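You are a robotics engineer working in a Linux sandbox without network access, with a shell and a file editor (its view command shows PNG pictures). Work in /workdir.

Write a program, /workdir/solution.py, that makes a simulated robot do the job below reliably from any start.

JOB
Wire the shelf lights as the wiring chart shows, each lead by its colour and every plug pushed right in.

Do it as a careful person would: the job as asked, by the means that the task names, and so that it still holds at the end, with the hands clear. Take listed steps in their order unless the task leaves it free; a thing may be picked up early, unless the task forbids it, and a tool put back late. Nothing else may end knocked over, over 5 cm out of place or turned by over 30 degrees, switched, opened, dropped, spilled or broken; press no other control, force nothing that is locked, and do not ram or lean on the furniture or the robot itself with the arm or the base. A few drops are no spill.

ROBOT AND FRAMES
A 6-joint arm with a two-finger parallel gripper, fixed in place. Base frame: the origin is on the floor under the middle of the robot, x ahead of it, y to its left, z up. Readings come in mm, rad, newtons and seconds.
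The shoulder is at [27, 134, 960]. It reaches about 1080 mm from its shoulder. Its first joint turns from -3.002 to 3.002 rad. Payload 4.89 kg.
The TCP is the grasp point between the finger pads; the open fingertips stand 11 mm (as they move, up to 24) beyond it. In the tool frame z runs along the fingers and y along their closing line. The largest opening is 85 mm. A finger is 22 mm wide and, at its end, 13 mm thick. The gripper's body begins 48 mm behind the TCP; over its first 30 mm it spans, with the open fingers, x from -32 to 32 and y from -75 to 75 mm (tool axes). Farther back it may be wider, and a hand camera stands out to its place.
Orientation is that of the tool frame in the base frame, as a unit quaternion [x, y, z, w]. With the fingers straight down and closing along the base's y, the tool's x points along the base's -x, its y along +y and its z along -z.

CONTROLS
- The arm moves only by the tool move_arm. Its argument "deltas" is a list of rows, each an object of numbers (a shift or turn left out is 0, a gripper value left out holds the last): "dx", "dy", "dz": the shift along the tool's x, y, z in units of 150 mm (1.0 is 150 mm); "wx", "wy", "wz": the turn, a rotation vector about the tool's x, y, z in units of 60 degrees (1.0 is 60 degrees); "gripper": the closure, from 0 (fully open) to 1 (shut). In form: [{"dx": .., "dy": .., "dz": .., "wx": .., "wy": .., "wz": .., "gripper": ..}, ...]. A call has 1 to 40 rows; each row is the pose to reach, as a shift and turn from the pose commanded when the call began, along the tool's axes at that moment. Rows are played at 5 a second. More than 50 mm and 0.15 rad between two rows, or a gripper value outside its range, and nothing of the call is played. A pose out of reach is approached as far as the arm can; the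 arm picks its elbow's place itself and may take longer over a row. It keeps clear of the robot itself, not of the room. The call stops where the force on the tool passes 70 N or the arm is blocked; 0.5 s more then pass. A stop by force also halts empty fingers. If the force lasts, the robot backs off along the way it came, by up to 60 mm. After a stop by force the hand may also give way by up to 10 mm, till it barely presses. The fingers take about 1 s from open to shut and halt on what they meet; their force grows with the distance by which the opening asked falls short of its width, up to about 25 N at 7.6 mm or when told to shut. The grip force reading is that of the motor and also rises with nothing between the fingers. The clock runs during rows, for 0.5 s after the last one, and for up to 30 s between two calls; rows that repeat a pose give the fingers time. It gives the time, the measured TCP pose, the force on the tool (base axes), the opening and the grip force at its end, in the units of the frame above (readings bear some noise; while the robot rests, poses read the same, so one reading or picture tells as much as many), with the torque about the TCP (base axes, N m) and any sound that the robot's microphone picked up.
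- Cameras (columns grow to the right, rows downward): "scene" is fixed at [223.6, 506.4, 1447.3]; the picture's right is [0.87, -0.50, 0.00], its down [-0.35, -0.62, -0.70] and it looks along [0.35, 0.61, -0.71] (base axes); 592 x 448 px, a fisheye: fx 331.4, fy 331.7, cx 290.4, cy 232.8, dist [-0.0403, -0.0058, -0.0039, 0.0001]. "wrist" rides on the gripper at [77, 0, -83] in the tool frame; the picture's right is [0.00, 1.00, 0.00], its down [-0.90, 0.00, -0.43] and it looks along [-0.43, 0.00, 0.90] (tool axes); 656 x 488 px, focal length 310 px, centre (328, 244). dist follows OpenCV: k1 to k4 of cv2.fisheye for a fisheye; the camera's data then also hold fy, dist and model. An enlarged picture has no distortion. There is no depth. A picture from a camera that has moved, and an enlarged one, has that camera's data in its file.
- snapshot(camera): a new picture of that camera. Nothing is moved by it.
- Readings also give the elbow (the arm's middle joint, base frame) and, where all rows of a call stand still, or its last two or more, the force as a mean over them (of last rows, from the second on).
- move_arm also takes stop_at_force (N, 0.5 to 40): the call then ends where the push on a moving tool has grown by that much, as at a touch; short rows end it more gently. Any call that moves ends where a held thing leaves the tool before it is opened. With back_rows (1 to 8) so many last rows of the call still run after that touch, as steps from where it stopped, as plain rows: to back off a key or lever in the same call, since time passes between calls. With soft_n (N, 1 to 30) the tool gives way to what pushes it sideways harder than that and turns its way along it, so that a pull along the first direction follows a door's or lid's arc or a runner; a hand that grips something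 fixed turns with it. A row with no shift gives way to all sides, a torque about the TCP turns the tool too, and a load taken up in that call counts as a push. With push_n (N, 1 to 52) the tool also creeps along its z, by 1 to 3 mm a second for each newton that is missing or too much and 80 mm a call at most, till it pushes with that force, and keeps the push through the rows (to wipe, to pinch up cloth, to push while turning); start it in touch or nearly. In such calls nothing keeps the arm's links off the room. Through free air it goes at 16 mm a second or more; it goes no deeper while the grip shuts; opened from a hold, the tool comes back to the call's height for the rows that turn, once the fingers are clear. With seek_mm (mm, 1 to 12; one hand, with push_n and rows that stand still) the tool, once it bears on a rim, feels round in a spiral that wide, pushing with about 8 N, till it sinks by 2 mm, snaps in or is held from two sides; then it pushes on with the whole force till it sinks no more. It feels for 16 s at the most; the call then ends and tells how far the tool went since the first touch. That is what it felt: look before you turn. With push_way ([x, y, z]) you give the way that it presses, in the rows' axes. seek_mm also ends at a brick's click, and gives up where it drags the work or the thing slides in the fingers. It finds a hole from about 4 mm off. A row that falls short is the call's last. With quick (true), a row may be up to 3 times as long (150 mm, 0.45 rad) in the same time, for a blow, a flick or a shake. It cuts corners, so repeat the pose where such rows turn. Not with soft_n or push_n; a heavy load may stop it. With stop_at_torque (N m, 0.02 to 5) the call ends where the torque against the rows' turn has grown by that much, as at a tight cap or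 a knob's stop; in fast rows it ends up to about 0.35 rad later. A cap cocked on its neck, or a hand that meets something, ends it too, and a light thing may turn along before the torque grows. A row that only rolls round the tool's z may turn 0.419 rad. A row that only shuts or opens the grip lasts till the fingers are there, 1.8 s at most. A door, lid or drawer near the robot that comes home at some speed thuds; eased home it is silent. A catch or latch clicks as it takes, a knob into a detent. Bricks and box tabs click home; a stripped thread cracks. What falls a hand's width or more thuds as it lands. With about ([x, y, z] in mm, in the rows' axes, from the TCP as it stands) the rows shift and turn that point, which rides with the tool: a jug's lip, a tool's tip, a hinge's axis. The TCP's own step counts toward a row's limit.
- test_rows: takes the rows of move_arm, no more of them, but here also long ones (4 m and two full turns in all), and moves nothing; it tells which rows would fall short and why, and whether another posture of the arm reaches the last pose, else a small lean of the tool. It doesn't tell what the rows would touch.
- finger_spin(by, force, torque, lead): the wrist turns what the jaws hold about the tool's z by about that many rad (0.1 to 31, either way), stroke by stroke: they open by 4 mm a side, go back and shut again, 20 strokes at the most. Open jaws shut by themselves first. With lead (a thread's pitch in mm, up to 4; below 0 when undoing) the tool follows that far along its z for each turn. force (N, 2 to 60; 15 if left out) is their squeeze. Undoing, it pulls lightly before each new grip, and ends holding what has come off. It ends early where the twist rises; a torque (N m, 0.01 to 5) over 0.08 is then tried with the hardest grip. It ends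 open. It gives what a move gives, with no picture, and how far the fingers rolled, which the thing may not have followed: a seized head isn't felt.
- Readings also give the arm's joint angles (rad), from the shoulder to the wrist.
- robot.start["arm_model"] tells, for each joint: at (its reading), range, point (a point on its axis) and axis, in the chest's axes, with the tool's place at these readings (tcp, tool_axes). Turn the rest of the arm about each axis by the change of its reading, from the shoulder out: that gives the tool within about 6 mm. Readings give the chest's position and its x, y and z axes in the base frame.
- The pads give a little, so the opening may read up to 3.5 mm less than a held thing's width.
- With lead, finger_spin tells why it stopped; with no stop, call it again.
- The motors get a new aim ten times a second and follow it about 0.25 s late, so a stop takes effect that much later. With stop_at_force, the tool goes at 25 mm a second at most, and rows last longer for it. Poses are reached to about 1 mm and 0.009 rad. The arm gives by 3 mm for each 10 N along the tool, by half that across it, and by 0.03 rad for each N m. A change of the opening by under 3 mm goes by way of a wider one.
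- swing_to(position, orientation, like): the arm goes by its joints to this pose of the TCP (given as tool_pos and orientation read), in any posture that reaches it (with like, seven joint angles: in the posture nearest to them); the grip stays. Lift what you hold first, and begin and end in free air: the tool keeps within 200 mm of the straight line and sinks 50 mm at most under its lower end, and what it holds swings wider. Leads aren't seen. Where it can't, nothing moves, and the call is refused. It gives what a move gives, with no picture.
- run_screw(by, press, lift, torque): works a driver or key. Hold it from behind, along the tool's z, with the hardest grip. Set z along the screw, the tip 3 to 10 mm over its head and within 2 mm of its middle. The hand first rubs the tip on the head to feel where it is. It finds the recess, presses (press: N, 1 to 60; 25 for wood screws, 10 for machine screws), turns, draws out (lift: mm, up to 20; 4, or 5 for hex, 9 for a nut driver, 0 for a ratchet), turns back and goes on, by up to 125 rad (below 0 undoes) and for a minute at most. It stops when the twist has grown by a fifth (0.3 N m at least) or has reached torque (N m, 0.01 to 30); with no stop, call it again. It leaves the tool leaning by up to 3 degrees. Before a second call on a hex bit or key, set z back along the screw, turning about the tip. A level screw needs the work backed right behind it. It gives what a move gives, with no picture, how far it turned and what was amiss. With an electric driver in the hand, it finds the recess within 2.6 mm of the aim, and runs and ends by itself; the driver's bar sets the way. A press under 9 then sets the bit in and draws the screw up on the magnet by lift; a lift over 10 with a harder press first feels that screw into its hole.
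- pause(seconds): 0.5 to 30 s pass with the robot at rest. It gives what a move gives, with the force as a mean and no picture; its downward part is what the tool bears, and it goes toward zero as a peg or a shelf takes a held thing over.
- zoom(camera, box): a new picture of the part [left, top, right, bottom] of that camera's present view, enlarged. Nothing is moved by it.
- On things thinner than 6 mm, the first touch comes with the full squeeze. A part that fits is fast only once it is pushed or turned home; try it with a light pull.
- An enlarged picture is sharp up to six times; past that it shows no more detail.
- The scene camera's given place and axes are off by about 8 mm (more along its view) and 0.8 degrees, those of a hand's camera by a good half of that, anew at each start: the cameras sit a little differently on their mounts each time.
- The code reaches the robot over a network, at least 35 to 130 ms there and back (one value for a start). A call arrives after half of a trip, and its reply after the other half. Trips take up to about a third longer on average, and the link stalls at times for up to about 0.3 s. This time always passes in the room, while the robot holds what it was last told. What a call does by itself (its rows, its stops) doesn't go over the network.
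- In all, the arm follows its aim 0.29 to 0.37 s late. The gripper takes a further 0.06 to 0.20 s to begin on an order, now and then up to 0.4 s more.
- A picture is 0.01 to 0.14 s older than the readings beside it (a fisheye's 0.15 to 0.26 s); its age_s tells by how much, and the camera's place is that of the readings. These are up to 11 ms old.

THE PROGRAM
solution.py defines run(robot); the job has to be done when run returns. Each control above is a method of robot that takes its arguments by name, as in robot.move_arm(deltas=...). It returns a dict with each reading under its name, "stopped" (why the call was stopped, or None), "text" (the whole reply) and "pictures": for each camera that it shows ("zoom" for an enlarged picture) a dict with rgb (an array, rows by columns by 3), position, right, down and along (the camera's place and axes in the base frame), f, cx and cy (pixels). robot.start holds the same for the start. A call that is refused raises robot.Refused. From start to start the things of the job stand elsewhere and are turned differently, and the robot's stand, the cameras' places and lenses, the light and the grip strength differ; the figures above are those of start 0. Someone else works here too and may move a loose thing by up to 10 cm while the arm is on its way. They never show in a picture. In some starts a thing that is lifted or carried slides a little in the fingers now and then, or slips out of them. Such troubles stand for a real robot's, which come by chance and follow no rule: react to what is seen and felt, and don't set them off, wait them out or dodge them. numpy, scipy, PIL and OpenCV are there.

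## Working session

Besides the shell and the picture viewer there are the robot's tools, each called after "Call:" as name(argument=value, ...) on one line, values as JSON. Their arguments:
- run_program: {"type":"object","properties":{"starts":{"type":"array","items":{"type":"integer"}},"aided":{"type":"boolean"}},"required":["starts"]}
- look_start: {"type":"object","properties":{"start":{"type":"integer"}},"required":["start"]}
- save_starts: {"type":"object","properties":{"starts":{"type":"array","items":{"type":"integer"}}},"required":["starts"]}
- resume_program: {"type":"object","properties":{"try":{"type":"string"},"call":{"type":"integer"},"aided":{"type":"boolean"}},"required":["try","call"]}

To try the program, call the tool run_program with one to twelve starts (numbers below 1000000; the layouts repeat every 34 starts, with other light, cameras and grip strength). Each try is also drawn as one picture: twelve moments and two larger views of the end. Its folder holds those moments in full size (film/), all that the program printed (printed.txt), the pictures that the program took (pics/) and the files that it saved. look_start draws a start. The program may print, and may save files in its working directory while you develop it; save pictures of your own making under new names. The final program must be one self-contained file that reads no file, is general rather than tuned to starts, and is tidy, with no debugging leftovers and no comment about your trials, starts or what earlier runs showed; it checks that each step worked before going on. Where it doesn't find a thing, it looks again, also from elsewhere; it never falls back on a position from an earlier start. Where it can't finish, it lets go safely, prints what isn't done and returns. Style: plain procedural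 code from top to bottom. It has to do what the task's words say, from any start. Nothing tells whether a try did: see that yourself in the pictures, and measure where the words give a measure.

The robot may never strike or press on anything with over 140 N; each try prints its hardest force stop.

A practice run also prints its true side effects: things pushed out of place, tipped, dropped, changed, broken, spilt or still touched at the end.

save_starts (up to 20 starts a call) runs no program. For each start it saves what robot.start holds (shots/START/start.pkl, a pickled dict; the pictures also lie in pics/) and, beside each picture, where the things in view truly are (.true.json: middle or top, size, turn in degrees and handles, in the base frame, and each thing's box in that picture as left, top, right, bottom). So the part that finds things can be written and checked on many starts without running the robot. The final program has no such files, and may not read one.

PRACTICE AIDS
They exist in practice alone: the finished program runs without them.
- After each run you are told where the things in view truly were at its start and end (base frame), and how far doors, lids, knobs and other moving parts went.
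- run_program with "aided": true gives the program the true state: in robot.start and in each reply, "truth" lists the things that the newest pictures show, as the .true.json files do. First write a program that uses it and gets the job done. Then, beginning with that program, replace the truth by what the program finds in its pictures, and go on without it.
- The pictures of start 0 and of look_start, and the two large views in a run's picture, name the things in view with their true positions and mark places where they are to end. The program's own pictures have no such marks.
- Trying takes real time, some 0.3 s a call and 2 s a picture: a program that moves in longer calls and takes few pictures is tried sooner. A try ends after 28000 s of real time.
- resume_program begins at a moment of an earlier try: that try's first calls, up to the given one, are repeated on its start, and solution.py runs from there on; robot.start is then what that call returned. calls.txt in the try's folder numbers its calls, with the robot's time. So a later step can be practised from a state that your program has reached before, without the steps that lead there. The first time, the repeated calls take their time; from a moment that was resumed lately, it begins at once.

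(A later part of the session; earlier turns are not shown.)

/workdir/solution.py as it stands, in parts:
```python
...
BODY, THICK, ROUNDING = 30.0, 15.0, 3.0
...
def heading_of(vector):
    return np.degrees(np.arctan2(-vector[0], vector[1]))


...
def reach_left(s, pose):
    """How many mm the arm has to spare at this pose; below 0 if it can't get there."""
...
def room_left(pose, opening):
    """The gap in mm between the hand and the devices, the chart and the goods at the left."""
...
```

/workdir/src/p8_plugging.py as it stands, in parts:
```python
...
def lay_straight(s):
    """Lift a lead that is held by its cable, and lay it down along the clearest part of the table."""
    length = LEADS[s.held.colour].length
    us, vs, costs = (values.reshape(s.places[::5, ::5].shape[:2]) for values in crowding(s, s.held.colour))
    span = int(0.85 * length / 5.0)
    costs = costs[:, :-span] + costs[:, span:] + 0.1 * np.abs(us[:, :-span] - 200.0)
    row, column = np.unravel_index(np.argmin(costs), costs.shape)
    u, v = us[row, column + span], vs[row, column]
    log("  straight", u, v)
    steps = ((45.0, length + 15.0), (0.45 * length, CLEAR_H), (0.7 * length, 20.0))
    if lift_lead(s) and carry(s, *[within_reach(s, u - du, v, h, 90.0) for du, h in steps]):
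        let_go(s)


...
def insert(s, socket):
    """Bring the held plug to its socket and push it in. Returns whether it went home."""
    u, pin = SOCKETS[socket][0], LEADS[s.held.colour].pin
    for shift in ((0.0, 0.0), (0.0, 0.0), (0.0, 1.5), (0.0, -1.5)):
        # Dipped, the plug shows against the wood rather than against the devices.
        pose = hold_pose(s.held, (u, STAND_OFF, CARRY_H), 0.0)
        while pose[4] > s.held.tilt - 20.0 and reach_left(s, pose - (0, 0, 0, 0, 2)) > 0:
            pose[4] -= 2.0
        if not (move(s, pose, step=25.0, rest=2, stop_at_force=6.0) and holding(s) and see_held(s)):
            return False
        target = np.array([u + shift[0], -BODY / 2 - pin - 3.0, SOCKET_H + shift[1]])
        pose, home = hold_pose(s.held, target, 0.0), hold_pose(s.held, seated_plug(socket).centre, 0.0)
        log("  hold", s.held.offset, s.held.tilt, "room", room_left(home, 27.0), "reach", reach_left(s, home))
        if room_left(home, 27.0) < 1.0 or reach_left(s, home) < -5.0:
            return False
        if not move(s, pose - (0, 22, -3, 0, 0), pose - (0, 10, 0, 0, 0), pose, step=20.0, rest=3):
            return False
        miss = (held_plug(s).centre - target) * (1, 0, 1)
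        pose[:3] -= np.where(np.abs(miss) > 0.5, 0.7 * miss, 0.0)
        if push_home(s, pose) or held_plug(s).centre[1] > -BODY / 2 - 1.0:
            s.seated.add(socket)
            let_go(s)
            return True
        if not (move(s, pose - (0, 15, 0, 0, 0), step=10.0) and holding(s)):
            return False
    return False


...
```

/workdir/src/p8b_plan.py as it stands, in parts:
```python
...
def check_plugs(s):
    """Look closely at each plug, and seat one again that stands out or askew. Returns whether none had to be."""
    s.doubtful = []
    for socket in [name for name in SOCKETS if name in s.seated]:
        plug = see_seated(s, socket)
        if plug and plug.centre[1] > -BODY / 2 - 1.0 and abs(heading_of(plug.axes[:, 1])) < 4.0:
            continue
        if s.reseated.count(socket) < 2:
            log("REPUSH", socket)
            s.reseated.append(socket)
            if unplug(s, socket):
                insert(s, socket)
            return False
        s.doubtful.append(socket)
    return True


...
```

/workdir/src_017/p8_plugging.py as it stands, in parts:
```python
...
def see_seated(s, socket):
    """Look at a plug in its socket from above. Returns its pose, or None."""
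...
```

```bash
cd /workdir && cat src/p1_head.py src/p2_motion.py src/p3_pictures.py src/p4_rail.py
```

```text
"""Wire the shelf lights: find the rail of devices, then plug in each lead by its colour.

Lengths are in mm and angles in degrees. Once the rail is found, all places are in its
frame: u runs along the sockets from the sign's, v into the devices' fronts, h up from
the table. A hand pose is (u, v, h, heading, tilt): heading 0 faces the devices, and
with a positive tilt the fingers point ahead.
"""
from itertools import combinations, permutations
from types import SimpleNamespace

import cv2
import numpy as np
from scipy import ndimage
from scipy.optimize import least_squares
from scipy.spatial.transform import Rotation

# The sockets from left to right: place along the rail, half width and half height.
SOCKETS = {
    "sign IN": (0.0, 3.2, 3.2),
    "sensor OUT": (67.5, 2.2, 2.2),
    "price display DATA": (155.0, 6.7, 3.0),
    "driver SIGN": (243.0, 3.2, 3.2),
    "driver SENSOR": (281.0, 2.2, 2.2),
    "driver PRICE": (319.0, 6.7, 3.0),
    "driver LIGHTS": (357.0, 3.2, 3.2),
    "bar A IN": (422.0, 3.2, 3.2),
    "bar A OUT": (518.0, 3.2, 3.2),
    "bar B IN": (582.0, 3.2, 3.2),
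    "bar B OUT": (678.0, 3.2, 3.2),
}
# The wiring chart: each lead's left and right socket.
CHART = {
    "red": ("sign IN", "driver SIGN"),
    "black": ("sensor OUT", "driver SENSOR"),
    "blue": ("price display DATA", "driver PRICE"),
    "yellow": ("driver LIGHTS", "bar A IN"),
    "green": ("bar A OUT", "bar B IN"),
}
COLOUR_OF = {socket: colour for colour, sockets in CHART.items() for socket in sockets}
# Each lead: its plugs' width and pin, its length, and how far out it hangs once plugged in.
LEADS = {
    "green": SimpleNamespace(width=15.0, pin=10.0, length=330.0, loop=150.0),
    "yellow": SimpleNamespace(width=15.0, pin=10.0, length=330.0, loop=150.0),
    "red": SimpleNamespace(width=15.0, pin=10.0, length=410.0, loop=130.0),
    "blue": SimpleNamespace(width=18.0, pin=9.0, length=360.0, loop=140.0),
    "black": SimpleNamespace(width=15.0, pin=14.0, length=380.0, loop=130.0),
}
# A plug is a rounded box with the pin in front and a sleeve for the cable behind.
BODY, THICK, ROUNDING = 30.0, 15.0, 3.0
SLEEVE = ((-15.0, 4.5), (-25.0, 3.0))    # (place along the plug, radius)
LYING_H = 8.3
CABLE = 3.5              # the opening with a cable in the fingers

TABLE_Z = 740.0          # a work table's height, refined from the sockets
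SOCKET_H = 45.0
RAIL_ENDS = (-95.0, 710.0)
RAIL_TOP = 88.0
OVERHANG = 40            # how far past the table's edge the leads are followed

# Hues as log(red / green) and log(blue / green), counted from the table's wood.
HUES = {
    "wood": (0.0, 0.0),
    "grey": (-0.22, 0.32),
    "red": (0.68, 0.23),
    "yellow": (-0.07, -0.84),
    "green": (-0.84, -0.04),
    "blue": (-0.64, 0.85),
}

UP = np.array([0.0, 0.0, 1.0])
CAMERA_PLACE = np.array([77.0, 0.0, -83.0])
CAMERA_LEAN = 25.5
FINGERTIP = 24.0         # beyond the TCP, with the fingers nearly shut
ARM_SPAN = 806.0         # upper arm and forearm, a little short of straight
RESTING_POSE = (310.0, -150.0, 280.0, 0.0, 0.0)
ROUNDS = 36              # of looking and acting, before the job is given up


class Trouble(Exception):
    """A step did not work out."""


# ---------------------------------------------------------------- moving the arm

def turn(vector):
    return Rotation.from_rotvec(vector).as_matrix()


def ahead(heading):
    a = np.radians(heading)
    return np.array([-np.sin(a), np.cos(a), 0.0])


def heading_of(vector):
    return np.degrees(np.arctan2(-vector[0], vector[1]))


def wrap(angle):
    return (angle + 180.0) % 360.0 - 180.0


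def hand_axes(heading, tilt):
    t = np.radians(tilt)
    z = ahead(heading) * np.sin(t) - UP * np.cos(t)
    x = -ahead(heading) * np.cos(t) - UP * np.sin(t)
    return np.column_stack([x, np.cross(z, x), z])


def in_base(s, pose):
    return s.origin + s.axes @ pose[:3], s.axes @ hand_axes(pose[3], pose[4])


def take_reading(s, reply):
    """Keep the measured hand (s.tcp, s.hand), the force and the opening."""
    s.reply = reply
    s.tcp = s.axes.T @ (np.array(reply["tool_pos"]) - s.origin)
    s.hand = s.axes.T @ Rotation.from_quat(reply["orientation"]).as_matrix()
    s.force = s.axes.T @ np.array(reply.get("mean force", reply["ft_force"]))
    s.width = reply["width"]


def measured_pose(s, near_heading):
    heading = heading_of(np.cross(s.hand[:, 1], UP))
    heading = near_heading + wrap(heading - near_heading)
    tilt = np.degrees(np.arctan2(s.hand[:, 2] @ ahead(heading), -s.hand[2, 2]))
    return np.r_[s.tcp, heading, tilt]


def set_frame(s, origin, yaw):
    """Work from now on in the frame with this origin and turn (both in the base frame)."""
    heading = s.pose[3] + s.yaw - yaw
    s.origin, s.yaw, s.axes = np.array(origin, float), yaw, turn(UP * np.radians(yaw))
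    take_reading(s, s.reply)
    s.pose = measured_pose(s, heading)


def closure(width):
    return float(np.clip((91.0 - width) / 93.0 if width < 60 else 0.0, 0.0, 1.0))


def move(s, *poses, opening=None, step=45.0, rest=1, **options):
    """Go through the poses in straight lines. Returns False if the arm was stopped."""
    path, last = [], s.pose
    for pose in np.array(poses, float):
        change = pose - last
        count = max(1.0, np.linalg.norm(change[:3]) / step, np.linalg.norm(change[3:]) / 7.5)
        path += list(np.linspace(last, pose, int(np.ceil(count)) + 1)[1:])
        last = pose
    path += [last] * rest
    for part in np.array_split(np.array(path), -(-len(path) // 22)):
        place, axes = s.aim
        rows = []
        for pose in part:
            to_place, to_axes = in_base(s, pose)
            shift = axes.T @ (to_place - place) / 150.0
            spin = Rotation.from_matrix(axes.T @ to_axes).as_rotvec() / np.radians(60)
            rows.append(dict(zip(("dx", "dy", "dz", "wx", "wy", "wz"), map(float, [*shift, *spin]))))
            if opening is not None:
                rows[-1]["gripper"] = 1.0 if opening == 0 else closure(opening)
        try:
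            take_reading(s, s.robot.move_arm(deltas=rows, **options))
        except s.robot.Refused as refusal:
            s.halt = str(refusal)
            return False
        now_place, now_axes = s.origin + s.axes @ s.tcp, s.axes @ s.hand
        s.halt = s.reply["stopped"] or s.reply.get("out of reach, approached as far as the arm can")
        if s.halt:
            log("  HALT", s.halt, "t", s.reply["time"], "tcp", s.tcp, "to", part[-1], "F", s.force, "w", s.width, options)
            s.aim, s.pose = (now_place, now_axes), measured_pose(s, part[len(part) // 2, 3])
            return False
        # Rows count from the commanded pose, which is never told. In free air the
        # readings scatter round it, so their running mean keeps track of it.
        trust = 0.3 if rest and np.linalg.norm(s.force) < 2.5 else 0.0
        miss = Rotation.from_matrix(to_axes.T @ now_axes).as_rotvec()
        s.aim = (to_place + trust * (now_place - to_place), to_axes @ turn(trust * miss))
        s.pose = part[-1]
    return True


def go(s, *poses, **options):
    if not move(s, *poses, **options):
        raise Trouble("the arm was stopped: " + str(s.halt))


def reach_left(s, pose):
    """How many mm the arm has to spare at this pose; below 0 if it can't get there."""
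    place, axes = in_base(s, np.asarray(pose, float))
    wrist = place - 242.0 * axes[:, 2] - s.shoulder
    swing = np.arctan2(wrist[1], wrist[0]) - np.arcsin(min(1.0, 134.0 / np.hypot(*wrist[:2])))
    side = np.array([-np.sin(swing), np.cos(swing), 0.0])
    outward = np.cross(axes[:, 2], side)
    outward /= np.linalg.norm(outward)
    roll = np.degrees(np.arctan2(outward @ axes[:, 1], -outward @ axes[:, 0]))
    guess = np.degrees(swing) - (pose[3] + s.yaw + 90.0)
    roll = guess + wrap(roll - guess)
    stretch = np.linalg.norm(wrist - 134.0 * side - 100.0 * outward)
    return min(ARM_SPAN - stretch, stretch - 200.0, 5.0 * (168.0 - abs(roll)))


# ---------------------------------------------------------------- pictures

def view_of(s, picture, mount=None):
    """The picture with its camera in the working frame, corrected for the mount's error."""
    mount = s.mount if mount is None else mount
    left, _, right = np.linalg.svd(np.column_stack([picture[k] for k in ("right", "down", "along")]))
    axes = left @ right
    place = picture["position"] + axes @ mount[:3]
    return SimpleNamespace(picture=picture, rgb=picture["rgb"], f=picture["f"],
                           centre=np.array([picture["cx"], picture["cy"]]) - 0.5,
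                           place=s.axes.T @ (place - s.origin),
                           axes=s.axes.T @ axes @ turn(mount[3:]))


def look(s):
    return view_of(s, s.robot.snapshot(camera="wrist")["pictures"]["wrist"])


def look_closely(s, point, half_size):
    """An enlarged picture that shows about half_size mm above and below the point."""
    mount = turn(s.mount[3:])
    lean = np.radians(CAMERA_LEAN)
    axes = s.hand @ np.array([[0, -np.cos(lean), -np.sin(lean)], [1, 0, 0], [0, -np.sin(lean), np.cos(lean)]])
    q = (point - s.tcp - s.hand @ CAMERA_PLACE - axes @ s.mount[:3]) @ axes @ mount
    size = np.array(s.wrist["rgb"].shape[1::-1], float)
    half = size / 2 * np.clip(s.wrist["f"] * half_size / q[2] / (size[1] / 2), 1 / 6, 1.0)
    middle = np.clip(size / 2 + s.wrist["f"] * q[:2] / q[2], half, size - half)
    box = [int(round(x)) for x in (*(middle - half), *(middle + half))]
    return view_of(s, s.robot.zoom(camera="wrist", box=box)["pictures"]["zoom"])


def project(view, points):
    q = (np.asarray(points, float) - view.place) @ view.axes
    return view.centre + view.f * q[..., :2] / np.maximum(q[..., 2:], 1e-3)


def sample(image, pixels, outside=0.0):
    pixels = np.clip(pixels, -10, 10000).astype(np.float32)
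    values = cv2.remap(image, pixels[..., 0], pixels[..., 1], cv2.INTER_LINEAR,
                       borderMode=cv2.BORDER_CONSTANT, borderValue=(outside,) * 3)
    return values.reshape(pixels.shape[:-1] + image.shape[2:])


def grid(us, vs, h):
    u, v = np.meshgrid(us, vs)
    return np.dstack([u, v, np.full(u.shape, h)])


def box_corners(middle, half):
    return np.add(middle, np.multiply(half, [(x, y, z) for x in (-1, 1) for y in (-1, 1) for z in (-1, 1)]))


def cover(mask, view, points, value=1.0):
    """Paint over what the points' hull takes up in the view."""
    pixels = np.clip(project(view, points), -5000, 5000)
    cv2.fillConvexPoly(mask, cv2.convexHull(np.int32(np.round(pixels))), value)


def clear_of_fingers(view):
    """1 where the view can't show the wide open fingers."""
    rows, columns = view.rgb.shape[:2]
    mask = np.ones((rows, columns), np.float32)
    for side in (-1, 1):
        outline = np.array([(0.32, 0.15), (0.55, 0.15), (0.85, 0.46), (1.2, 0.46), (1.2, 0.9),
                            (0.0, 0.9), (0.0, 0.66), (0.42, 0.66), (0.32, 0.4)]) * (side, 1)
        cv2.fillPoly(mask, [np.int32(view.centre + view.f * outline)], 0.0)
    return mask


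def hue_and_light(rgb):
    logs = np.log(rgb.astype(np.float32) + 6.0)
    return logs[..., [0, 2]] - logs[..., [1]], np.log(rgb.astype(np.float32).mean(-1) + 6.0)


def wood_hue(rgb):
    """The hue of the table's wood in this light, or None if none is seen."""
    hue = hue_and_light(cv2.blur(rgb, (5, 5)))[0].reshape(-1, 2)
    warmth = hue[:, 0] - hue[:, 1]
    wood = (hue[:, 0] > 0.03) & (hue[:, 0] < 0.5) & (hue[:, 1] < -0.12) & (warmth > 0.36) & (warmth < 1.0)
    return np.median(hue[wood], axis=0) if wood.mean() > 0.02 else None


def hue_classes(rgb, wood):
    """For each name in HUES, where the picture is nearest to that hue."""
    hue = hue_and_light(rgb)[0] - wood
    nearest = np.argmin([np.linalg.norm(hue - np.float32(h), axis=-1) for h in HUES.values()], axis=0)
    return {name: nearest == k for k, name in enumerate(HUES)}


def looking_pose(target, distance, heading, slope):
    """The hand pose whose camera has the target just above the fingers in its picture.

    slope is the angle of the line of sight below the horizontal.
    """
    sight = ahead(heading) * np.cos(np.radians(slope)) - UP * np.sin(np.radians(slope))
    tilt = 90.0 - slope - CAMERA_LEAN + 5.0
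    return np.r_[target - distance * sight - hand_axes(heading, tilt) @ CAMERA_PLACE, heading, tilt]


# ---------------------------------------------------------------- finding the rail

def guess_rail(view, heading):
    """Where a long grey row stands on wood: (score, origin, yaw) in the working frame."""
    wood = wood_hue(view.rgb)
    if wood is None:
        return 0.0, None, None
    is_wood = hue_classes(cv2.blur(view.rgb, (3, 3)), wood)["wood"]
    woodiness = np.where(is_wood, 1.0, -1.0).astype(np.float32) * clear_of_fingers(view)
    us, vs = np.arange(-1200.0, 1200.0, 6.0), np.arange(300.0, 1300.0, 6.0)
    # Strips as (height, u from, u to, v from, v to, weight): wood counts up, grey down.
    strips = [(82, -80, 695, 6, 36, -0.25), (20, -80, 695, 0, 6, -0.15), (0, -80, 695, -45, -15, 0.25),
              (88, -80, 380, 60, 78, 0.15), (0, -140, -105, -6, 12, 0.1), (0, 720, 750, -6, 12, 0.1)]
    best = (0.0, None, None)
    for yaw in np.arange(heading - 70.0, heading + 70.0, 1.5):
        axes = turn(UP * np.radians(yaw))
        score = 0.0
        for h, u0, u1, v0, v1, weight in strips:
            seen = sample(woodiness, project(view, grid(us + (u0 + u1) / 2, vs + (v0 + v1) / 2, h) @ axes.T))
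            score = score + weight * cv2.blur(seen, ((u1 - u0) // 6 | 1, (v1 - v0) // 6 | 1))
        row, column = np.unravel_index(np.argmax(score), score.shape)
        if score[row, column] > best[0]:
            best = (score[row, column], axes @ [us[column], vs[row], 0.0], yaw)
    return best


def match_sockets(view, h):
    """Slide the row of sockets over the picture at this height: (score, sockets that fit, origin, yaw)."""
    grey = np.log(view.rgb.astype(np.float32).mean(-1) + 10.0)
    us, vs = np.arange(-170.0, 850.0), np.arange(-90.0, 91.0)
    centres = grid(us, vs, h)
    middle = sample(grey, project(view, centres), 9.0)
    darkness = {}
    for size in {socket[1:] for socket in SOCKETS.values()}:
        rim = [sample(grey, project(view, centres + (a * (size[0] + 3.5), 0, b * (size[1] + 3.5))))
               for a in (-1, 0, 1) for b in (-1, 0, 1) if a or b]
        darkness[size] = cv2.dilate(np.clip(np.min(rim, axis=0) - middle, 0, 0.6), np.ones((2, 2)))
    best = (0.0, 0, None, None)
    for yaw in np.arange(-5.0, 5.0, 0.1):
        along = turn(UP * np.radians(yaw))[:, 0]
        parts = []
        for u, *size in SOCKETS.values():
            column, row = np.round((300.0, 0.0) + (u - 300.0) * along[:2] - (us[0], vs[0])).astype(int)
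            parts.append(darkness[tuple(size)][row - 50:row + 51, column - 150:column + 151])
        total = np.sum(parts, axis=0)
        row, column = np.unravel_index(np.argmax(total), total.shape)
        if total[row, column] > best[0]:
            count = sum(part[row, column] > 0.15 for part in parts)
            origin = np.array([150.0 + column, row - 50.0, h - SOCKET_H]) - 300.0 * along
            best = (total[row, column], count, origin, yaw)
    return best


def find_hole(view, name, slack):
    """The pixel of an empty socket's middle, if it shows within slack mm of its place."""
    u, half_width, half_height = SOCKETS[name]
    pitch = 0.2
    across = np.arange(-half_width - slack - 2, half_width + slack + 2, pitch)
    upward = np.arange(-half_height - slack - 2, half_height + slack + 2, pitch)
    points = grid(u + across, SOCKET_H + upward, 0.0)[..., [0, 2, 1]]
    pixels = project(view, points)
    grey = sample(view.rgb.astype(np.float32).mean(-1), pixels, -1000.0)
    bright, dark = np.percentile(grey, 70), grey.min()
    if dark < 0 or dark > 0.7 * bright:
        return None
    labels, count = ndimage.label(grey < (bright + dark) / 2)
    expected = half_width * half_height * (4.0 if half_width > half_height else np.pi)
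    for k in range(1, count + 1):
        blob = labels == k
        extent = np.ptp(points[blob], axis=0)[[0, 2]]
        if (0.65 < blob.sum() * pitch ** 2 / expected < 1.4
                and np.all(np.abs(extent - (2 * half_width, 2 * half_height)) < 1.8)
                and not (blob[[0, -1]].any() or blob[:, [0, -1]].any())):
            weight = np.clip((bright - grey) / (bright - dark) * 2.0 - 0.5, 0, 1)
            weight *= ndimage.binary_dilation(blob, iterations=4)
            return project(view, np.tensordot(weight, points, 2) / weight.sum())
    return None


def adjust_rail(s, pictures, slack):
    """Fit the rail's place and the camera's mount to the holes in all the pictures."""
    sightings = []
    for picture in pictures:
        view = view_of(s, picture)
        holes = {name: find_hole(view, name, slack) for name in SOCKETS}
        holes = {name: pixel for name, pixel in holes.items() if pixel is not None}
        if holes:
            sightings.append((picture, np.array([(SOCKETS[name][0], 0.0, SOCKET_H) for name in holes]),
                              np.array(list(holes.values()))))
    if sum(len(pixels) for _, _, pixels in sightings) < 3:
        return 0, np.inf

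    def misses(x):
        axes = turn(UP * np.radians(x[3]))
        errors = [(project(view_of(s, picture, x[4:]), x[:3] + points @ axes.T) - pixels).ravel()
                  for picture, points, pixels in sightings]
        return np.concatenate(errors + [[(s.origin[2] + x[2] - TABLE_Z) * 0.03], x[4:7] * 0.06, x[7:] * 30.0])

    fit = least_squares(misses, np.r_[np.zeros(4), s.mount], loss="soft_l1", f_scale=0.4, x_scale="jac")
    s.mount = fit.x[4:]
    set_frame(s, s.origin + s.axes @ fit.x[:3], s.yaw + fit.x[3])
    errors = np.linalg.norm(fit.fun[:-7].reshape(-1, 2), axis=1)
    return len(errors), np.median(errors)


def calibrate(s, first_picture):
    """See the sockets from many sides, to pin down both the rail and the camera's mount."""
    pictures = [first_picture]
    adjust_rail(s, pictures, 5.0)
    sights = [(520, 190, -20, 25), (400, 190, -35, 30), (300, 180, 0, 22), (300, 200, 0, 62),
              (260, 190, 35, 30), (90, 180, 20, 25), (120, 190, -25, 45)]
    for attempt in range(2):
        for u, distance, heading, slope in sights:
            pose = looking_pose(np.array([u, 0.0, SOCKET_H]), distance + 15 * attempt, heading, slope)
            if reach_left(s, pose) > 0 and move(s, pose, rest=2):
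                pictures.append(look(s).picture)
                adjust_rail(s, pictures, 5.0)
        count, error = adjust_rail(s, pictures, 2.0)
        log("calibrated", count, error, s.origin, s.yaw, s.mount)
        if count >= 22 and error < 0.8:
            return True
    return False


def find_rail(s):
    """Look round for the rail, then make its frame the working frame."""
    for heading, distance in ((-45, 350), (-15, 320), (-75, 380), (-35, 330), (20, 350), (-110, 350)):
        go(s, np.r_[s.pose[:2], max(s.pose[2], 350.0), s.pose[3:]], opening=85, rest=0)
        s.mount = np.zeros(6)
        set_frame(s, (s.shoulder[0], s.shoulder[1], TABLE_Z), 0.0)
        move(s, np.r_[450.0 * ahead(heading) + 480.0 * UP, heading, 10.0], rest=2)
        score, origin, yaw = guess_rail(look(s), heading)
        log("guess", heading, score, origin, yaw)
        if score < 0.5:
            continue
        set_frame(s, s.origin + origin, yaw)
        move(s, looking_pose(np.array([290.0, 0.0, SOCKET_H]), distance, 0.0, 38.0), rest=2)
        view = look(s)
        score, count, origin, yaw = max((match_sockets(view, SOCKET_H + dh) for dh in range(-12, 13, 4)),
                                        key=lambda match: match[0])
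        log("match", score, count, origin, yaw)
        if count >= 8:
            set_frame(s, s.origin + s.axes @ origin, s.yaw + yaw)
            if calibrate(s, view.picture):
                return
    raise Trouble("the rail of devices was not found")
```

```bash
cd /workdir && cat src/p5_plugs.py src/p6_survey.py src/p7_hand.py
```

```text
# ---------------------------------------------------------------- seeing plugs
# A plug's pose is its body's middle and its axes (right, ahead to the pin, up).

def plug_at(centre, heading, pitch=0.0):
    return SimpleNamespace(centre=np.array(centre, float),
                           axes=turn(UP * np.radians(heading)) @ turn([np.radians(pitch), 0.0, 0.0]))


def pitch_of(plug):
    return np.degrees(np.arcsin(plug.axes[2, 1]))


def plug_shape(colour):
    """Points on the rounded body and on the cable's sleeve, in the plug's own axes."""
    half = np.array([LEADS[colour].width / 2, BODY / 2, THICK / 2]) - ROUNDING
    a, b = np.meshgrid(np.linspace(0, np.pi / 2, 5), np.linspace(0, np.pi / 2, 5))
    bulge = ROUNDING * np.dstack([np.cos(a) * np.cos(b), np.sin(a) * np.cos(b), np.sin(b)]).reshape(-1, 3)
    body = np.vstack([(half + bulge) * (x, y, z) for x in (-1, 1) for y in (-1, 1) for z in (-1, 1)])
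    ring = np.linspace(0, 2 * np.pi, 28, endpoint=False)
    sleeve = np.vstack([np.column_stack([r * np.cos(ring), np.full(28, y), r * np.sin(ring)])
                        for y, r in SLEEVE])
    return body, sleeve


def silhouette(view, colour, plug, spacing=1.0):
    """Points of the plug (own axes) on its outline in the view, and the outward normals."""
    parts = []
    for points in plug_shape(colour):
        pixels = project(view, plug.centre + points @ plug.axes.T).astype(np.float32)
        order = cv2.convexHull(pixels, returnPoints=False).ravel()
        parts.append((points[order], pixels[order]))
    scale = view.f / np.linalg.norm(plug.centre - view.place)
    found, normals = [], []
    for (points, pixels), (_, other) in zip(parts, parts[::-1]):
        sides = np.roll(pixels, -1, axis=0) - pixels
        lengths = np.linalg.norm(sides, axis=1) + 1e-9
        ends = np.cumsum(lengths)
        for at in np.arange(0.0, ends[-1], spacing * scale):
            k = np.searchsorted(ends, at)
            share = 1.0 - (ends[k] - at) / lengths[k]
            point = points[k] + share * (points[(k + 1) % len(points)] - points[k])
            pixel = tuple(map(float, pixels[k] + share * sides[k]))
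            if point[1] > SLEEVE[1][0] + 0.3 and cv2.pointPolygonTest(other, pixel, True) < -0.6 * scale:
                found.append(point)
                normals.append(np.array([sides[k, 1], -sides[k, 0]]) / lengths[k])
    return np.array(found), np.array(normals), scale


def lead_mask(s, rgb, colour):
    """From 0 to 1: how much each pixel looks like a lead of this colour."""
    hue, light = hue_and_light(cv2.GaussianBlur(rgb, (0, 0), 0.6))
    own = "grey" if colour == "black" else colour
    distances = {name: np.linalg.norm(hue - s.wood - np.float32(h), axis=-1) for name, h in HUES.items()}
    lead = np.min([d for name, d in distances.items() if name != own], axis=0) - distances[own]
    mask = np.clip(0.5 + lead / 0.3, 0, 1)
    if colour == "black":
        wood = distances["wood"] < 0.2
        level = np.median(light[wood]) if wood.mean() > 0.03 else np.percentile(light, 70)
        mask *= np.clip(0.5 + (level - 0.1 - light) / 0.2, 0, 1)
    return mask.astype(np.float32)


def edges_near(view, mask, pixels, normals, reach, scale):
    """Along each normal, the offset in pixels to where the plug ends, and whether it does."""
    side = int(max(2, round(0.9 * scale)))
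    offsets = np.arange(-int(reach) - side - 2, int(reach) + side + 3)
    lines = pixels[:, None] + offsets[None, :, None] * normals[:, None]
    inside = sample(mask, lines, 0.5)
    step = ndimage.correlate1d(inside, np.r_[np.ones(side), 0, -np.ones(side)] / side, axis=1)
    step[:, np.abs(offsets) > reach] = -1.0
    best = np.argmax(step - 0.15 * np.abs(offsets) / reach, axis=1)
    colours = np.sqrt(sample(view.rgb.astype(np.float32), lines))
    slope = np.linalg.norm(np.gradient(colours, axis=1), axis=2) ** 2
    slope *= np.abs(offsets[None] - offsets[best, None]) <= min(side, 2)
    return slope @ offsets / (slope.sum(1) + 1e-6), step[np.arange(len(best)), best] > 0.5


def fit_plug(s, views, colour, guess, spread, reaches=(5.0, 3.0, 1.5, 0.8, 0.6), hidden=None):
    """Fit the plug's outline to the views. spread is the doubt in the guess (3 x mm, 3 x deg).

    Returns the pose, with .seen: the share of the outline that fits.
    """
    masks = [lead_mask(s, view.rgb, colour) for view in views]

    def posed(x):
        return SimpleNamespace(centre=guess.centre + guess.axes @ x[:3],
                               axes=guess.axes @ turn(np.radians(x[3:])))

    def gaps(x):
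        plug = posed(x)
        return np.concatenate([((project(view, plug.centre + points @ plug.axes.T) - edges) * normals).sum(1) / scale
                               for view, points, normals, edges, scale in matches])

    def misses(x):
        gap = gaps(x) / (reach / 2)
        return np.r_[reach / 2 * np.sign(gap) * np.sqrt(np.log1p(gap ** 2)), 0.3 * x / spread]

    x = np.zeros(6)
    for reach in reaches:
        plug, matches, total = posed(x), [], 0
        for view, mask in zip(views, masks):
            points, normals, scale = silhouette(view, colour, plug)
            pixels = project(view, plug.centre + points @ plug.axes.T)
            offsets, good = edges_near(view, mask, pixels, normals, max(2.0, reach * scale), scale)
            shown = np.ones(len(points), bool)
            if hidden is not None:
                shown = sample(hidden, pixels + 0.5 * scale * normals) < 0.5
            good &= shown
            total += shown.sum()
            matches.append((view, points[good], normals[good], (pixels + offsets[:, None] * normals)[good], scale))
        x = least_squares(misses, x, max_nfev=12).x
    plug, errors = posed(x), np.abs(gaps(x))
    plug.seen = (errors < max(0.4, reaches[-1] / 2)).sum() / max(total, 1)
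    log_fit(views, matches, plug, colour)
    return plug


def find_plugs(s, view, colour, h=LYING_H):
    """All that looks like a loose plug of this colour in the view, each with a .score."""
    mask = lead_mask(s, view.rgb, colour)
    shown = clear_of_fingers(view)
    for name in s.seated:
        cover(shown, view, box_corners((SOCKETS[name][0], -20.0, SOCKET_H), (11.0, 22.0, 9.0)), 0.0)
    us, vs = np.arange(-200.0, s.table_end), np.arange(s.table_edge - 15.0, 0.0)
    above = sample(mask * shown, project(view, grid(us, vs, h))) > 0.5
    if colour == "black":
        above &= (vs[:, None] > s.table_edge) & (vs[:, None] < -9)
    depth = ndimage.distance_transform_edt(ndimage.binary_closing(above, iterations=1))
    labels, count = ndimage.label(depth > 5.0)
    plugs = []
    for k in range(1, count + 1):
        rows, columns = np.nonzero(labels == k)
        if len(rows) < 12 or len(rows) > 1500 or depth[rows, columns].max() > 18:
            continue
        middle = np.array([us[columns].mean(), vs[rows].mean(), h])
        best = None
        for heading in np.arange(-180.0, 180.0, 10.0):
            plug = plug_at(middle, heading)
            points, normals, scale = silhouette(view, colour, plug, 2.5)
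            pixels = project(view, middle + points @ plug.axes.T)
            probes = project(view, middle + np.outer([-20, -25, -29, 21, 25, 29], plug.axes[:, 1]))
            shifts = grid(np.arange(-9.0, 9.1, 1.5), np.arange(-9.0, 9.1, 1.5), 0.0).reshape(-1, 3)
            moved = (project(view, middle + shifts) - project(view, middle))[:, None]
            gap = max(1.3, 1.8 * scale) * normals
            score = (0.7 * (sample(mask, pixels - gap + moved) - sample(mask, pixels + gap + moved, 0.5)).mean(1)
                     + sample(mask, probes + moved) @ np.repeat([0.1, -0.1], 3))
            if best is None or score.max() > best.score:
                best = plug_at(middle + shifts[np.argmax(score)], heading)
                best.score = score.max()
        plugs.append(best)
    return plugs


# ---------------------------------------------------------------- surveying the table

def seated_plug(name):
    return plug_at((SOCKETS[name][0], -BODY / 2, SOCKET_H), 0.0)


def pose_over(s, target, distance, headings, steepest=75):
    """The steepest view of the target that the arm can take up."""
    for slope in range(steepest, 30, -7):
        for heading in headings:
            pose = looking_pose(np.array(target, float), distance, heading, slope)
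            if reach_left(s, pose) > 0 and room_left(pose, 85.0) > 8:
                return pose
    raise Trouble("the place can't be looked at")


def travel(s, pose, opening=None, rest=2):
    """Take the empty hand to the pose, keeping above the devices and the leads."""
    h = max(min(s.pose[2], pose[2]), 135.0)
    way = [np.r_[s.pose[:2], h, s.pose[3:]]] if s.pose[2] < h else []
    way += [np.r_[pose[:2], h, pose[3:]]] if pose[2] < h else []
    go(s, *way, pose, opening=opening, rest=rest)


def see_seated(s, socket):
    """Look at a plug in its socket from above. Returns its pose, or None if it isn't there."""
    expected = seated_plug(socket)
    travel(s, pose_over(s, expected.centre, 210.0, (0.0, -15.0, -30.0), steepest=86), opening=85)
    view = look_closely(s, expected.centre, 36.0)
    # Only its rear is fitted; the front shows poorly against the device.
    hidden = np.zeros(view.rgb.shape[:2], np.float32)
    cover(hidden, view, box_corners((SOCKETS[socket][0], 8.0, SOCKET_H), (30.0, 20.0, 8.0)))
    plug = fit_plug(s, [view], COLOUR_OF[socket], expected, np.array([1.5, 4.0, 0.03, 0.2, 0.2, 6.0]),
                    (8.0, 5.0, 3.0, 1.5, 0.8, 0.6), hidden)
    log("  seated", socket, len(FITS), desc(plug), "off", plug.centre - expected.centre)
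    return plug if plug.seen > 0.55 and abs(plug.centre[0] - expected.centre[0]) < 5.0 else None


def measure_table(s):
    """Note the hue of the table, and find its front edge and right end from where the wood stops."""
    s.wood = wood_hue(np.vstack([view.rgb for view in s.views]))
    if s.wood is None:
        raise Trouble("the table doesn't show")
    us, vs = np.arange(0.0, 1000.0, 2.0), np.arange(-400.0, -20.0, 2.0)
    wood = np.max([sample(hue_classes(view.rgb, s.wood)["wood"].astype(np.float32), project(view, grid(us, vs, 0.0)))
                   for view in s.views], axis=0)
    s.table_edge = vs[np.argmax(np.cumsum(0.5 - wood[:, :350].mean(1)))]
    s.table_end = us[np.argmax(np.cumsum(wood[(vs > s.table_edge + 10) & (vs < -50)].mean(0) - 0.5))]
    log("table", s.table_edge, s.table_end)


def crossings(maps, zone):
    """The pairs (upper, lower) of leads that cross in this zone: the upper fills a break in the lower."""
    pairs = set()
    for lower in CHART:
        labels, count = ndimage.label(maps[lower], np.ones((3, 3)))
        pieces = [labels == k for k in range(1, count + 1) if (labels == k).sum() > 30]
        for one, other in combinations([ndimage.distance_transform_edt(~piece) for piece in pieces], 2):
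            gap = (one + other).min()
            bridge = (one + other < gap + 1.5) & ~maps[lower]
            if gap < 28.0 and zone[bridge].any():
                pairs |= {(upper, lower) for upper in CHART if maps[upper][bridge].mean() > 0.3}
    return pairs


def map_leads(s):
    """Map where each lead shows on the table, at 1 mm, and note which lies on which, also past the edge."""
    places = grid(np.arange(-200.0, s.table_end), np.arange(s.table_edge - OVERHANG, -10.0), 3.0)
    nearest = np.argmin([np.abs(places[..., 0] - view.middle) for view in s.views], axis=0)
    s.places, s.maps, s.on_top = places[OVERHANG:], {colour: False for colour in CHART}, set()
    for k, view in enumerate(s.views):
        pixels = project(view, places)
        maps = {colour: ndimage.binary_opening(sample(lead_mask(s, view.rgb, colour), pixels) > 0.5, np.ones((2, 2)))
                for colour in CHART}
        maps["black"] &= ~ndimage.binary_dilation(maps["blue"], iterations=2) & (places[..., 1] >= s.table_edge)
        s.on_top |= crossings(maps, nearest == k)
        for colour in CHART:
            s.maps[colour] |= (maps[colour] & (nearest == k))[OVERHANG:]


def misses_at(s, plug):
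    return sum(np.linalg.norm(plug.centre - place) < 12.0 for place in s.misses)


def note_seated(s):
    """Keep s.seated true to what is seen; a surprise is checked from nearby."""
    for socket, colour in COLOUR_OF.items():
        view = min(s.views, key=lambda view: abs(view.middle - SOCKETS[socket][0]))
        points = seated_plug(socket).centre + grid([-3.0, 0.0, 3.0], [-12.0, -6.0, 0.0, 6.0], 5.0)
        share = sample(lead_mask(s, view.rgb, colour), project(view, points)).mean()
        if share < 0.5 if socket in s.seated else share > 0.8:
            log("SURPRISE", socket, share)
            s.seated.discard(socket)
            if see_seated(s, socket):
                s.seated.add(socket)


def note_loose(s):
    """List the plugs that lie on the table, by colour."""
    s.loose = {}
    for colour, sockets in CHART.items():
        wanted, found = len(set(sockets) - s.seated), []
        for view in s.views if wanted else []:
            for plug in find_plugs(s, view, colour):
                aside = abs(plug.centre[0] - view.middle)
                plug.rank = plug.score - aside / 1000.0 - 0.1 * misses_at(s, plug)
                if plug.score > 0.5 and aside < 230.0:
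                    found.append(plug)
        plugs = []
        for plug in sorted(found, key=lambda plug: -plug.rank):
            if all(np.linalg.norm(plug.centre - other.centre) > 14 for other in plugs):
                plugs.append(plug)
        s.loose[colour] = plugs[:wanted]
        log("  loose", colour, [(p.centre[:2].round().tolist(), round(heading_of(p.axes[:, 1])), round(float(p.score), 2)) for p in plugs])


def survey(s, stations):
    """Look over the table from these places along it, and note where all leads and plugs are."""
    s.views = []
    for u in stations if s.pose[0] < np.mean(stations) else stations[::-1]:
        travel(s, pose_over(s, (u, -95.0, 0.0), 390.0, (0.0, -15.0, -30.0)), opening=85)
        s.views.append(look_closely(s, np.array([u, -115.0, 0.0]), 185.0))
        s.views[-1].middle = u
    if s.wood is None:
        measure_table(s)
    note_seated(s)
    map_leads(s)
    log("  on top", s.on_top)
    note_loose(s)
    log_map(s, s.views)


# ---------------------------------------------------------------- taking hold of a plug

PLUGGING_TILTS = (25.0, 30.0, 35.0, 39.0, 21.0)
OTHER_TILTS = (12.0, 45.0, 0.0, -12.0, -25.0)
CABLE_TILTS = (0.0, 10.0, -10.0, 20.0, -20.0, 30.0)


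def room_left(pose, opening):
    """The gap in mm between the hand and the devices, the chart and the goods at the left."""
    half = opening / 2
    boxes = [((0, 0, 5), (11, half + 13, 19)), ((0, 0, -31), (19, min(half + 38, 75), 17)),
             ((0, 0, -75), (34, 75, 27)), ((0, 0, -195), (48, 48, 95)), ((78, 0, -96), (27, 24, 23))]
    cube = np.stack(np.meshgrid(*[np.linspace(-1, 1, 5)] * 3), axis=-1).reshape(-1, 3)
    points = np.vstack([np.add(middle, cube * size) for middle, size in boxes])
    u, v, h = (pose[:3] + points @ hand_axes(pose[3], pose[4]).T).T
    beside = np.maximum(RAIL_ENDS[0] - u, u - RAIL_ENDS[1])
    return min(np.max([beside, -v, h - RAIL_TOP], axis=0).min(), np.max([beside, -8 - v, h - 9], axis=0).min(),
               np.maximum(135 - v, h - 360).min(), np.maximum(u + 185, h - 215).min(), h[-len(cube):].min() - 8)


def grip_pose(plug, heading, tilt, clearance=1.0):
    """The hand round the plug, with its lowest edge this far above the plug's underside."""
    tips = plug.centre.copy()
    tips[2] = max(clearance, plug.centre[2] - LYING_H + 1.0) + 11.0 * abs(np.sin(np.radians(tilt)))
    return np.r_[tips - FINGERTIP * hand_axes(heading, tilt)[:, 2], heading, tilt]


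def choose_grip(s, plug, sockets=(), tilts=PLUGGING_TILTS):
    """The hand's (heading, tilt) for gripping this plug and taking it to the sockets, or None."""
    heading = heading_of(plug.axes[:, 1])
    for tilt in tilts:
        if any(reach_left(s, grip_pose(seated_plug(socket), 0.0, tilt)) < 0 for socket in sockets):
            continue
        for turned in (heading, heading - np.copysign(360.0, heading)):
            pose = grip_pose(plug, turned, tilt + pitch_of(plug))
            if min(reach_left(s, pose), reach_left(s, pose + (0, 0, 35, 0, 0))) > 0 and room_left(pose, 30.0) > 3:
                return pose[3], pose[4]
    return None


def any_grip(s, plug, sockets=()):
    """A grip that suits the sockets if there is one, or else one for moving the plug."""
    return choose_grip(s, plug, sockets) or choose_grip(s, plug) or choose_grip(s, plug, tilts=OTHER_TILTS)


def hold_pose(held, centre, heading):
    """The hand pose that puts the held plug level at this place."""
    return np.r_[np.array(centre) - hand_axes(heading, held.tilt) @ held.offset, heading, held.tilt]


def held_plug(s):
    """Where the held plug is now."""
    level = s.hand @ hand_axes(0.0, s.held.tilt).T
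    return SimpleNamespace(centre=s.tcp + s.hand @ s.held.offset, axes=level)


def note_hold(s, plug):
    s.held.offset = s.hand.T @ (plug.centre - s.tcp)
    s.held.tilt = measured_pose(s, s.pose[3])[4] - pitch_of(plug)


def holding(s):
    return s.held is not None and abs(s.width - s.held.width) < 2.0


def see_held(s):
    """Measure how the plug sits in the fingers. Returns False if that can't be made out."""
    colour, expected = s.held.colour, held_plug(s)
    view = look_closely(s, expected.centre, 28.0)
    hidden = np.zeros(view.rgb.shape[:2], np.float32)
    half = LEADS[colour].width / 2
    for side in (-1, 1):
        finger = box_corners((0, side * (half + 5.0), 5.0), (11.5, 7.5, 19.5))
        cover(hidden, view, s.tcp + finger @ s.hand.T)
    for reaches in ((3.0, 2.0, 1.2, 0.7, 0.6), (8.0, 6.0, 4.0, 3.0, 2.0, 1.2, 0.7, 0.6)):
        plug = fit_plug(s, [view], colour, expected, np.array([0.7, 3.0, 3.0, 6.0, 0.3, 0.3]), reaches, hidden)
        log("  held", len(FITS), desc(plug), "shift", (plug.centre - expected.centre) @ expected.axes, "w", s.width)
        if plug.seen > 0.65:
            note_hold(s, plug)
            return True
    return False


def other_leads(s, view, colour, points):
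    """The share of these points at which the view shows a lead of another colour."""
    pixels = project(view, points)
    seen = [sample(lead_mask(s, view.rgb, other), pixels) for other in CHART if other != colour]
    return np.mean(np.max(seen, axis=0) > 0.7)


def see_loose(s, colour, rough):
    """Look at a loose plug from nearby. Returns its pose with the .view, or None."""
    heading = heading_of(rough.axes[:, 1])
    headings = (np.clip(heading, -90, 90), np.clip(heading, -45, 45), 0.0, -30.0, 30.0, 60.0)
    travel(s, pose_over(s, rough.centre, 210.0, headings), opening=85)
    view = look_closely(s, rough.centre, 55.0)
    near = [plug for plug in find_plugs(s, view, colour)
            if plug.score > 0.4 and np.linalg.norm(plug.centre - rough.centre) < 30]
    if not near:
        log("  not seen near")
        return None
    lying = min(near, key=lambda plug: np.linalg.norm(plug.centre - rough.centre))
    plug = fit_plug(s, [view], colour, lying, np.array([4.0, 4.0, 0.3, 4.0, 3.0, 10.0]))
    for pitch in (-35.0, -18.0, 18.0):
        # A bent cable, or another lead, may prop the plug up.
        if plug.seen < 0.85:
            guess = plug_at(lying.centre + UP * abs(pitch) / 5.0, heading_of(lying.axes[:, 1]), pitch)
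            propped = fit_plug(s, [view], colour, guess, np.array([4.0, 4.0, 2.0, 4.0, 10.0, 10.0]))
            plug = propped if propped.seen > plug.seen + 0.1 else plug
    plug.view = view
    top = plug.centre + grid([-3.0, 0.0, 3.0], np.arange(-22.0, 13.0), 5.0) @ plug.axes.T
    plug.covered = other_leads(s, view, colour, top) > 0.04
    log("  near", len(FITS), desc(plug), "cov", other_leads(s, view, colour, top))
    return plug if plug.seen > 0.5 else None


def close_on(s, colour, width, plug, heading, tilt, clearance=1.0):
    """From just above the plug, lower the fingers round it and shut them. Returns whether it is held."""
    pose = grip_pose(plug, heading, tilt, clearance)
    go(s, pose + (0, 0, 30, 0, 0), pose + (0, 0, 17, 0, 0), rest=0)
    if not move(s, pose, step=6.0, stop_at_force=5.0):
        log("  down stopped", s.tcp - pose[:3], s.force, s.halt)
        if s.tcp[2] > grip_pose(plug, heading, tilt)[2] + 6.0:
            return False
        move(s, s.pose + (0, 0, 1, 0, 0))
    move(s, s.pose, opening=0)
    centre = plug.centre - s.hand[:, 1] * (s.hand[:, 1] @ (plug.centre - s.tcp))
    s.held, s.taken_from = SimpleNamespace(colour=colour, width=width), centre
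    note_hold(s, plug_at(centre, heading, pitch_of(plug)))
    log("  shut", s.width, s.force, "clearance", clearance, s.halt)
    if not holding(s):
        let_go(s)
    return holding(s)


def grasp(s, colour, plug, sockets):
    """Look once more from just above a loose plug, then grip it. Returns whether it is held."""
    width, first_view, grip = LEADS[colour].width, plug.view, any_grip(s, plug, sockets)
    if not grip:
        return False
    travel(s, grip_pose(plug, *grip) + (0, 0, 32, 0, 0), opening=width + 12.0)
    view = look_closely(s, plug.centre, 30.0)
    plug = fit_plug(s, [first_view, view], colour, plug, np.array([4.0, 4.0, 4.0, 10.0, 10.0, 10.0]))
    grip = any_grip(s, plug, sockets)
    log("  over", len(FITS), desc(plug), "grip", grip and np.array(grip))
    if plug.seen < 0.6 or not grip:
        return False
    beside = grid(np.outer([-1, 1], width / 2 + np.arange(2.0, 20.0)).ravel(), np.arange(-16.0, 10.0), -6.0)
    crowded = other_leads(s, first_view, colour, plug.centre + beside @ plug.axes.T) > 0.005
    return close_on(s, colour, width, plug, *grip, 5.0 if crowded else 1.0)


def find_pinch(s, colour):
    """A stretch of this lead's cable with room for the fingers, heading for its nearer plug; or None."""
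    points, taken = s.places[s.maps[colour]], np.any(list(s.maps.values()), axis=0).astype(np.float32)
    fingers = grid(np.outer([-1, 1], np.arange(7.0, 29.0)).ravel(), np.arange(-15.0, 16.0), 0.0)
    options = []
    for point in points[::15]:
        near = points[np.linalg.norm(points - point, axis=1) < 15.0]
        centre = np.r_[near.mean(0)[:2], LYING_H]
        along = np.linalg.svd(near - near.mean(0), full_matrices=False)[2][0]
        if not 70 < len(near) < 220 or centre[1] < s.table_edge + 12.0:
            continue
        to_plug = min((plug.centre - centre for plug in s.loose[colour]), key=np.linalg.norm, default=along)
        pinch = plug_at(centre, heading_of(along if along @ to_plug > 0 else -along))
        pinch.grip = choose_grip(s, pinch, tilts=CABLE_TILTS)
        if pinch.grip and not sample(taken, (centre + fingers @ pinch.axes.T - s.places[0, 0])[..., :2]).any():
            options.append((abs(np.linalg.norm(to_plug) - 70.0) + 300.0 * len(caged(pinch, wired(s), 15.0))
                            + 50.0 * misses_at(s, pinch), pinch))
    return min(options, key=lambda option: option[0])[1] if options else None


def let_go(s):
    """Open a little and draw the fingers off along their own length."""
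    s.left_at, s.held = held_plug(s).centre, None
    for _ in range(2):
        if move(s, s.pose, opening=max(s.width, 15.0) + 9.0):
            break
    move(s, s.pose + np.r_[-30.0 * hand_axes(*s.pose[3:])[:, 2], 0, 0], rest=0)
```

View /workdir/start0/pics/000_scene.png

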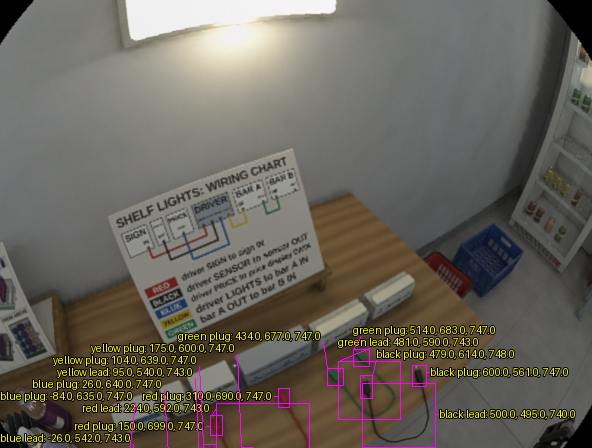

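```bash
cd /workdir && cp -r src src_025 && python - <<'EOF'
import re
p='src/p8_plugging.py'
t=open(p).read()
old="    u, v = us[row, column + span], vs[row, column]\n"
new="    u, v = us[row, column + span], max(vs[row, column], s.table_edge + 80.0)\n"
assert old in t
t=t.replace(old,new)
old="        if room_left(home, 27.0) < 1.0 or reach_left(s, home) < -5.0:\n"
new="        if room_left(home, 27.0) < 2.5 or reach_left(s, home) < -5.0:\n"
assert old in t
t=t.replace(old,new)
open(p,'w').write(t)
p='src/p8b_plan.py'
t=open(p).read()
old="""        plug = see_seated(s, socket)
        if plug and plug.centre[1] > -BODY / 2 - 1.0 and abs(heading_of(plug.axes[:, 1])) < 4.0:
"""
new="""        plug, slack = see_seated(s, socket), 1.0 if socket in s.reseated else 0.4
        if plug and plug.centre[1] > -BODY / 2 - slack and abs(heading_of(plug.axes[:, 1])) < 4.0:
"""
assert old in t
t=t.replace(old,new)
open(p,'w').write(t)
EOF
sh build.sh t2.py && python -m py_compile solution.py && cat lg.sh && ls runs | tail -15 && cat src/dbg.py
```

```text
grep -E "^(ORDER|FIRST|STAGE|SECOND|REROUTE|REPUSH|TROUBLE|LOST|calibr|guess|match)|MISS|stopped|put down|hoist|drag|carried False|not seen" runs/$1/log.txt | sed -e 's/  */ /g' | cut -c1-${2:-130}
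024_start239
024_start273
024_start307
024_start341
024_start375
024_start409
025_start127
025_start145
025_start161
025_start239
025_start443
025_start477
025_start511
025_start545
025_start579
import pickle, time
np.set_printoptions(precision=2, suppress=True, linewidth=200)
LOG = open("log.txt", "w") if __name__ != "offline" else None
def log(*a):
    t = " ".join(("%.2f" % x) if isinstance(x, (float, np.floating)) else str(x) for x in a)
    if LOG: LOG.write(t + "\n"); LOG.flush()
    else: print(t)

FITS = []
def log_fit(views, matches, plug, colour):
    ims = []
    for view, points, normals, edges, scale in matches:
        im = view.rgb[..., ::-1].copy()
        P, _, _ = silhouette(view, colour, plug, 0.5)
        for q in project(view, plug.centre + P @ plug.axes.T):
            cv2.circle(im, tuple(np.int32(np.round(np.clip(q, -999, 9999)))), 1, (255, 255, 255), -1)
        for q in edges:
            cv2.circle(im, tuple(np.int32(np.round(q))), 2, (255, 0, 255), -1)
        ims.append(cv2.rotate(im, cv2.ROTATE_180))
    FITS.append(ims)
    if LOG: cv2.imwrite("fit%03d.jpg" % len(FITS), ims[-1])
def desc(p):
    a = p.axes
    return "c=%s hd=%.1f pitch=%.1f roll=%.1f seen=%.2f err=%.2f sc=%.2f" % (p.centre, heading_of(a[:, 1]), np.degrees(np.arcsin(a[2, 1])), np.degrees(np.arcsin(a[2, 0])), getattr(p, "seen", -1), getattr(p, "error", -1), getattr(p, "score", -1))

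MAPS = []
def log_map(s, views):
    us, vs = np.arange(-220.0, 860.0, 1.5), np.arange(40.0, -340.0, -1.5)
    G = grid(us, vs, 5.0)
    near = np.argmin([np.abs(G[..., 0] - v.middle) for v in views], axis=0)
    ims = [sample(v.rgb[..., ::-1].copy(), project(v, G)) for v in views]
    im = np.take_along_axis(np.array(ims), near[None, ..., None], 0)[0]
    im = np.clip(im * 1.4, 0, 255).astype(np.uint8)
    for c, ps in s.loose.items():
        for p in ps:
            a, b = p.centre, p.centre + 35 * p.axes[:, 1]
            f = lambda q: (int((q[0] + 220) / 1.5), int((40 - q[1]) / 1.5))
            cv2.line(im, f(a), f(b), (255, 255, 255), 1)
    MAPS.append(im)
    if LOG: cv2.imwrite("map%02d.jpg" % len(MAPS), im)
    log("SURVEY", len(MAPS), "fits so far", len(FITS))

def log_end(*a):
    print(*a)
```

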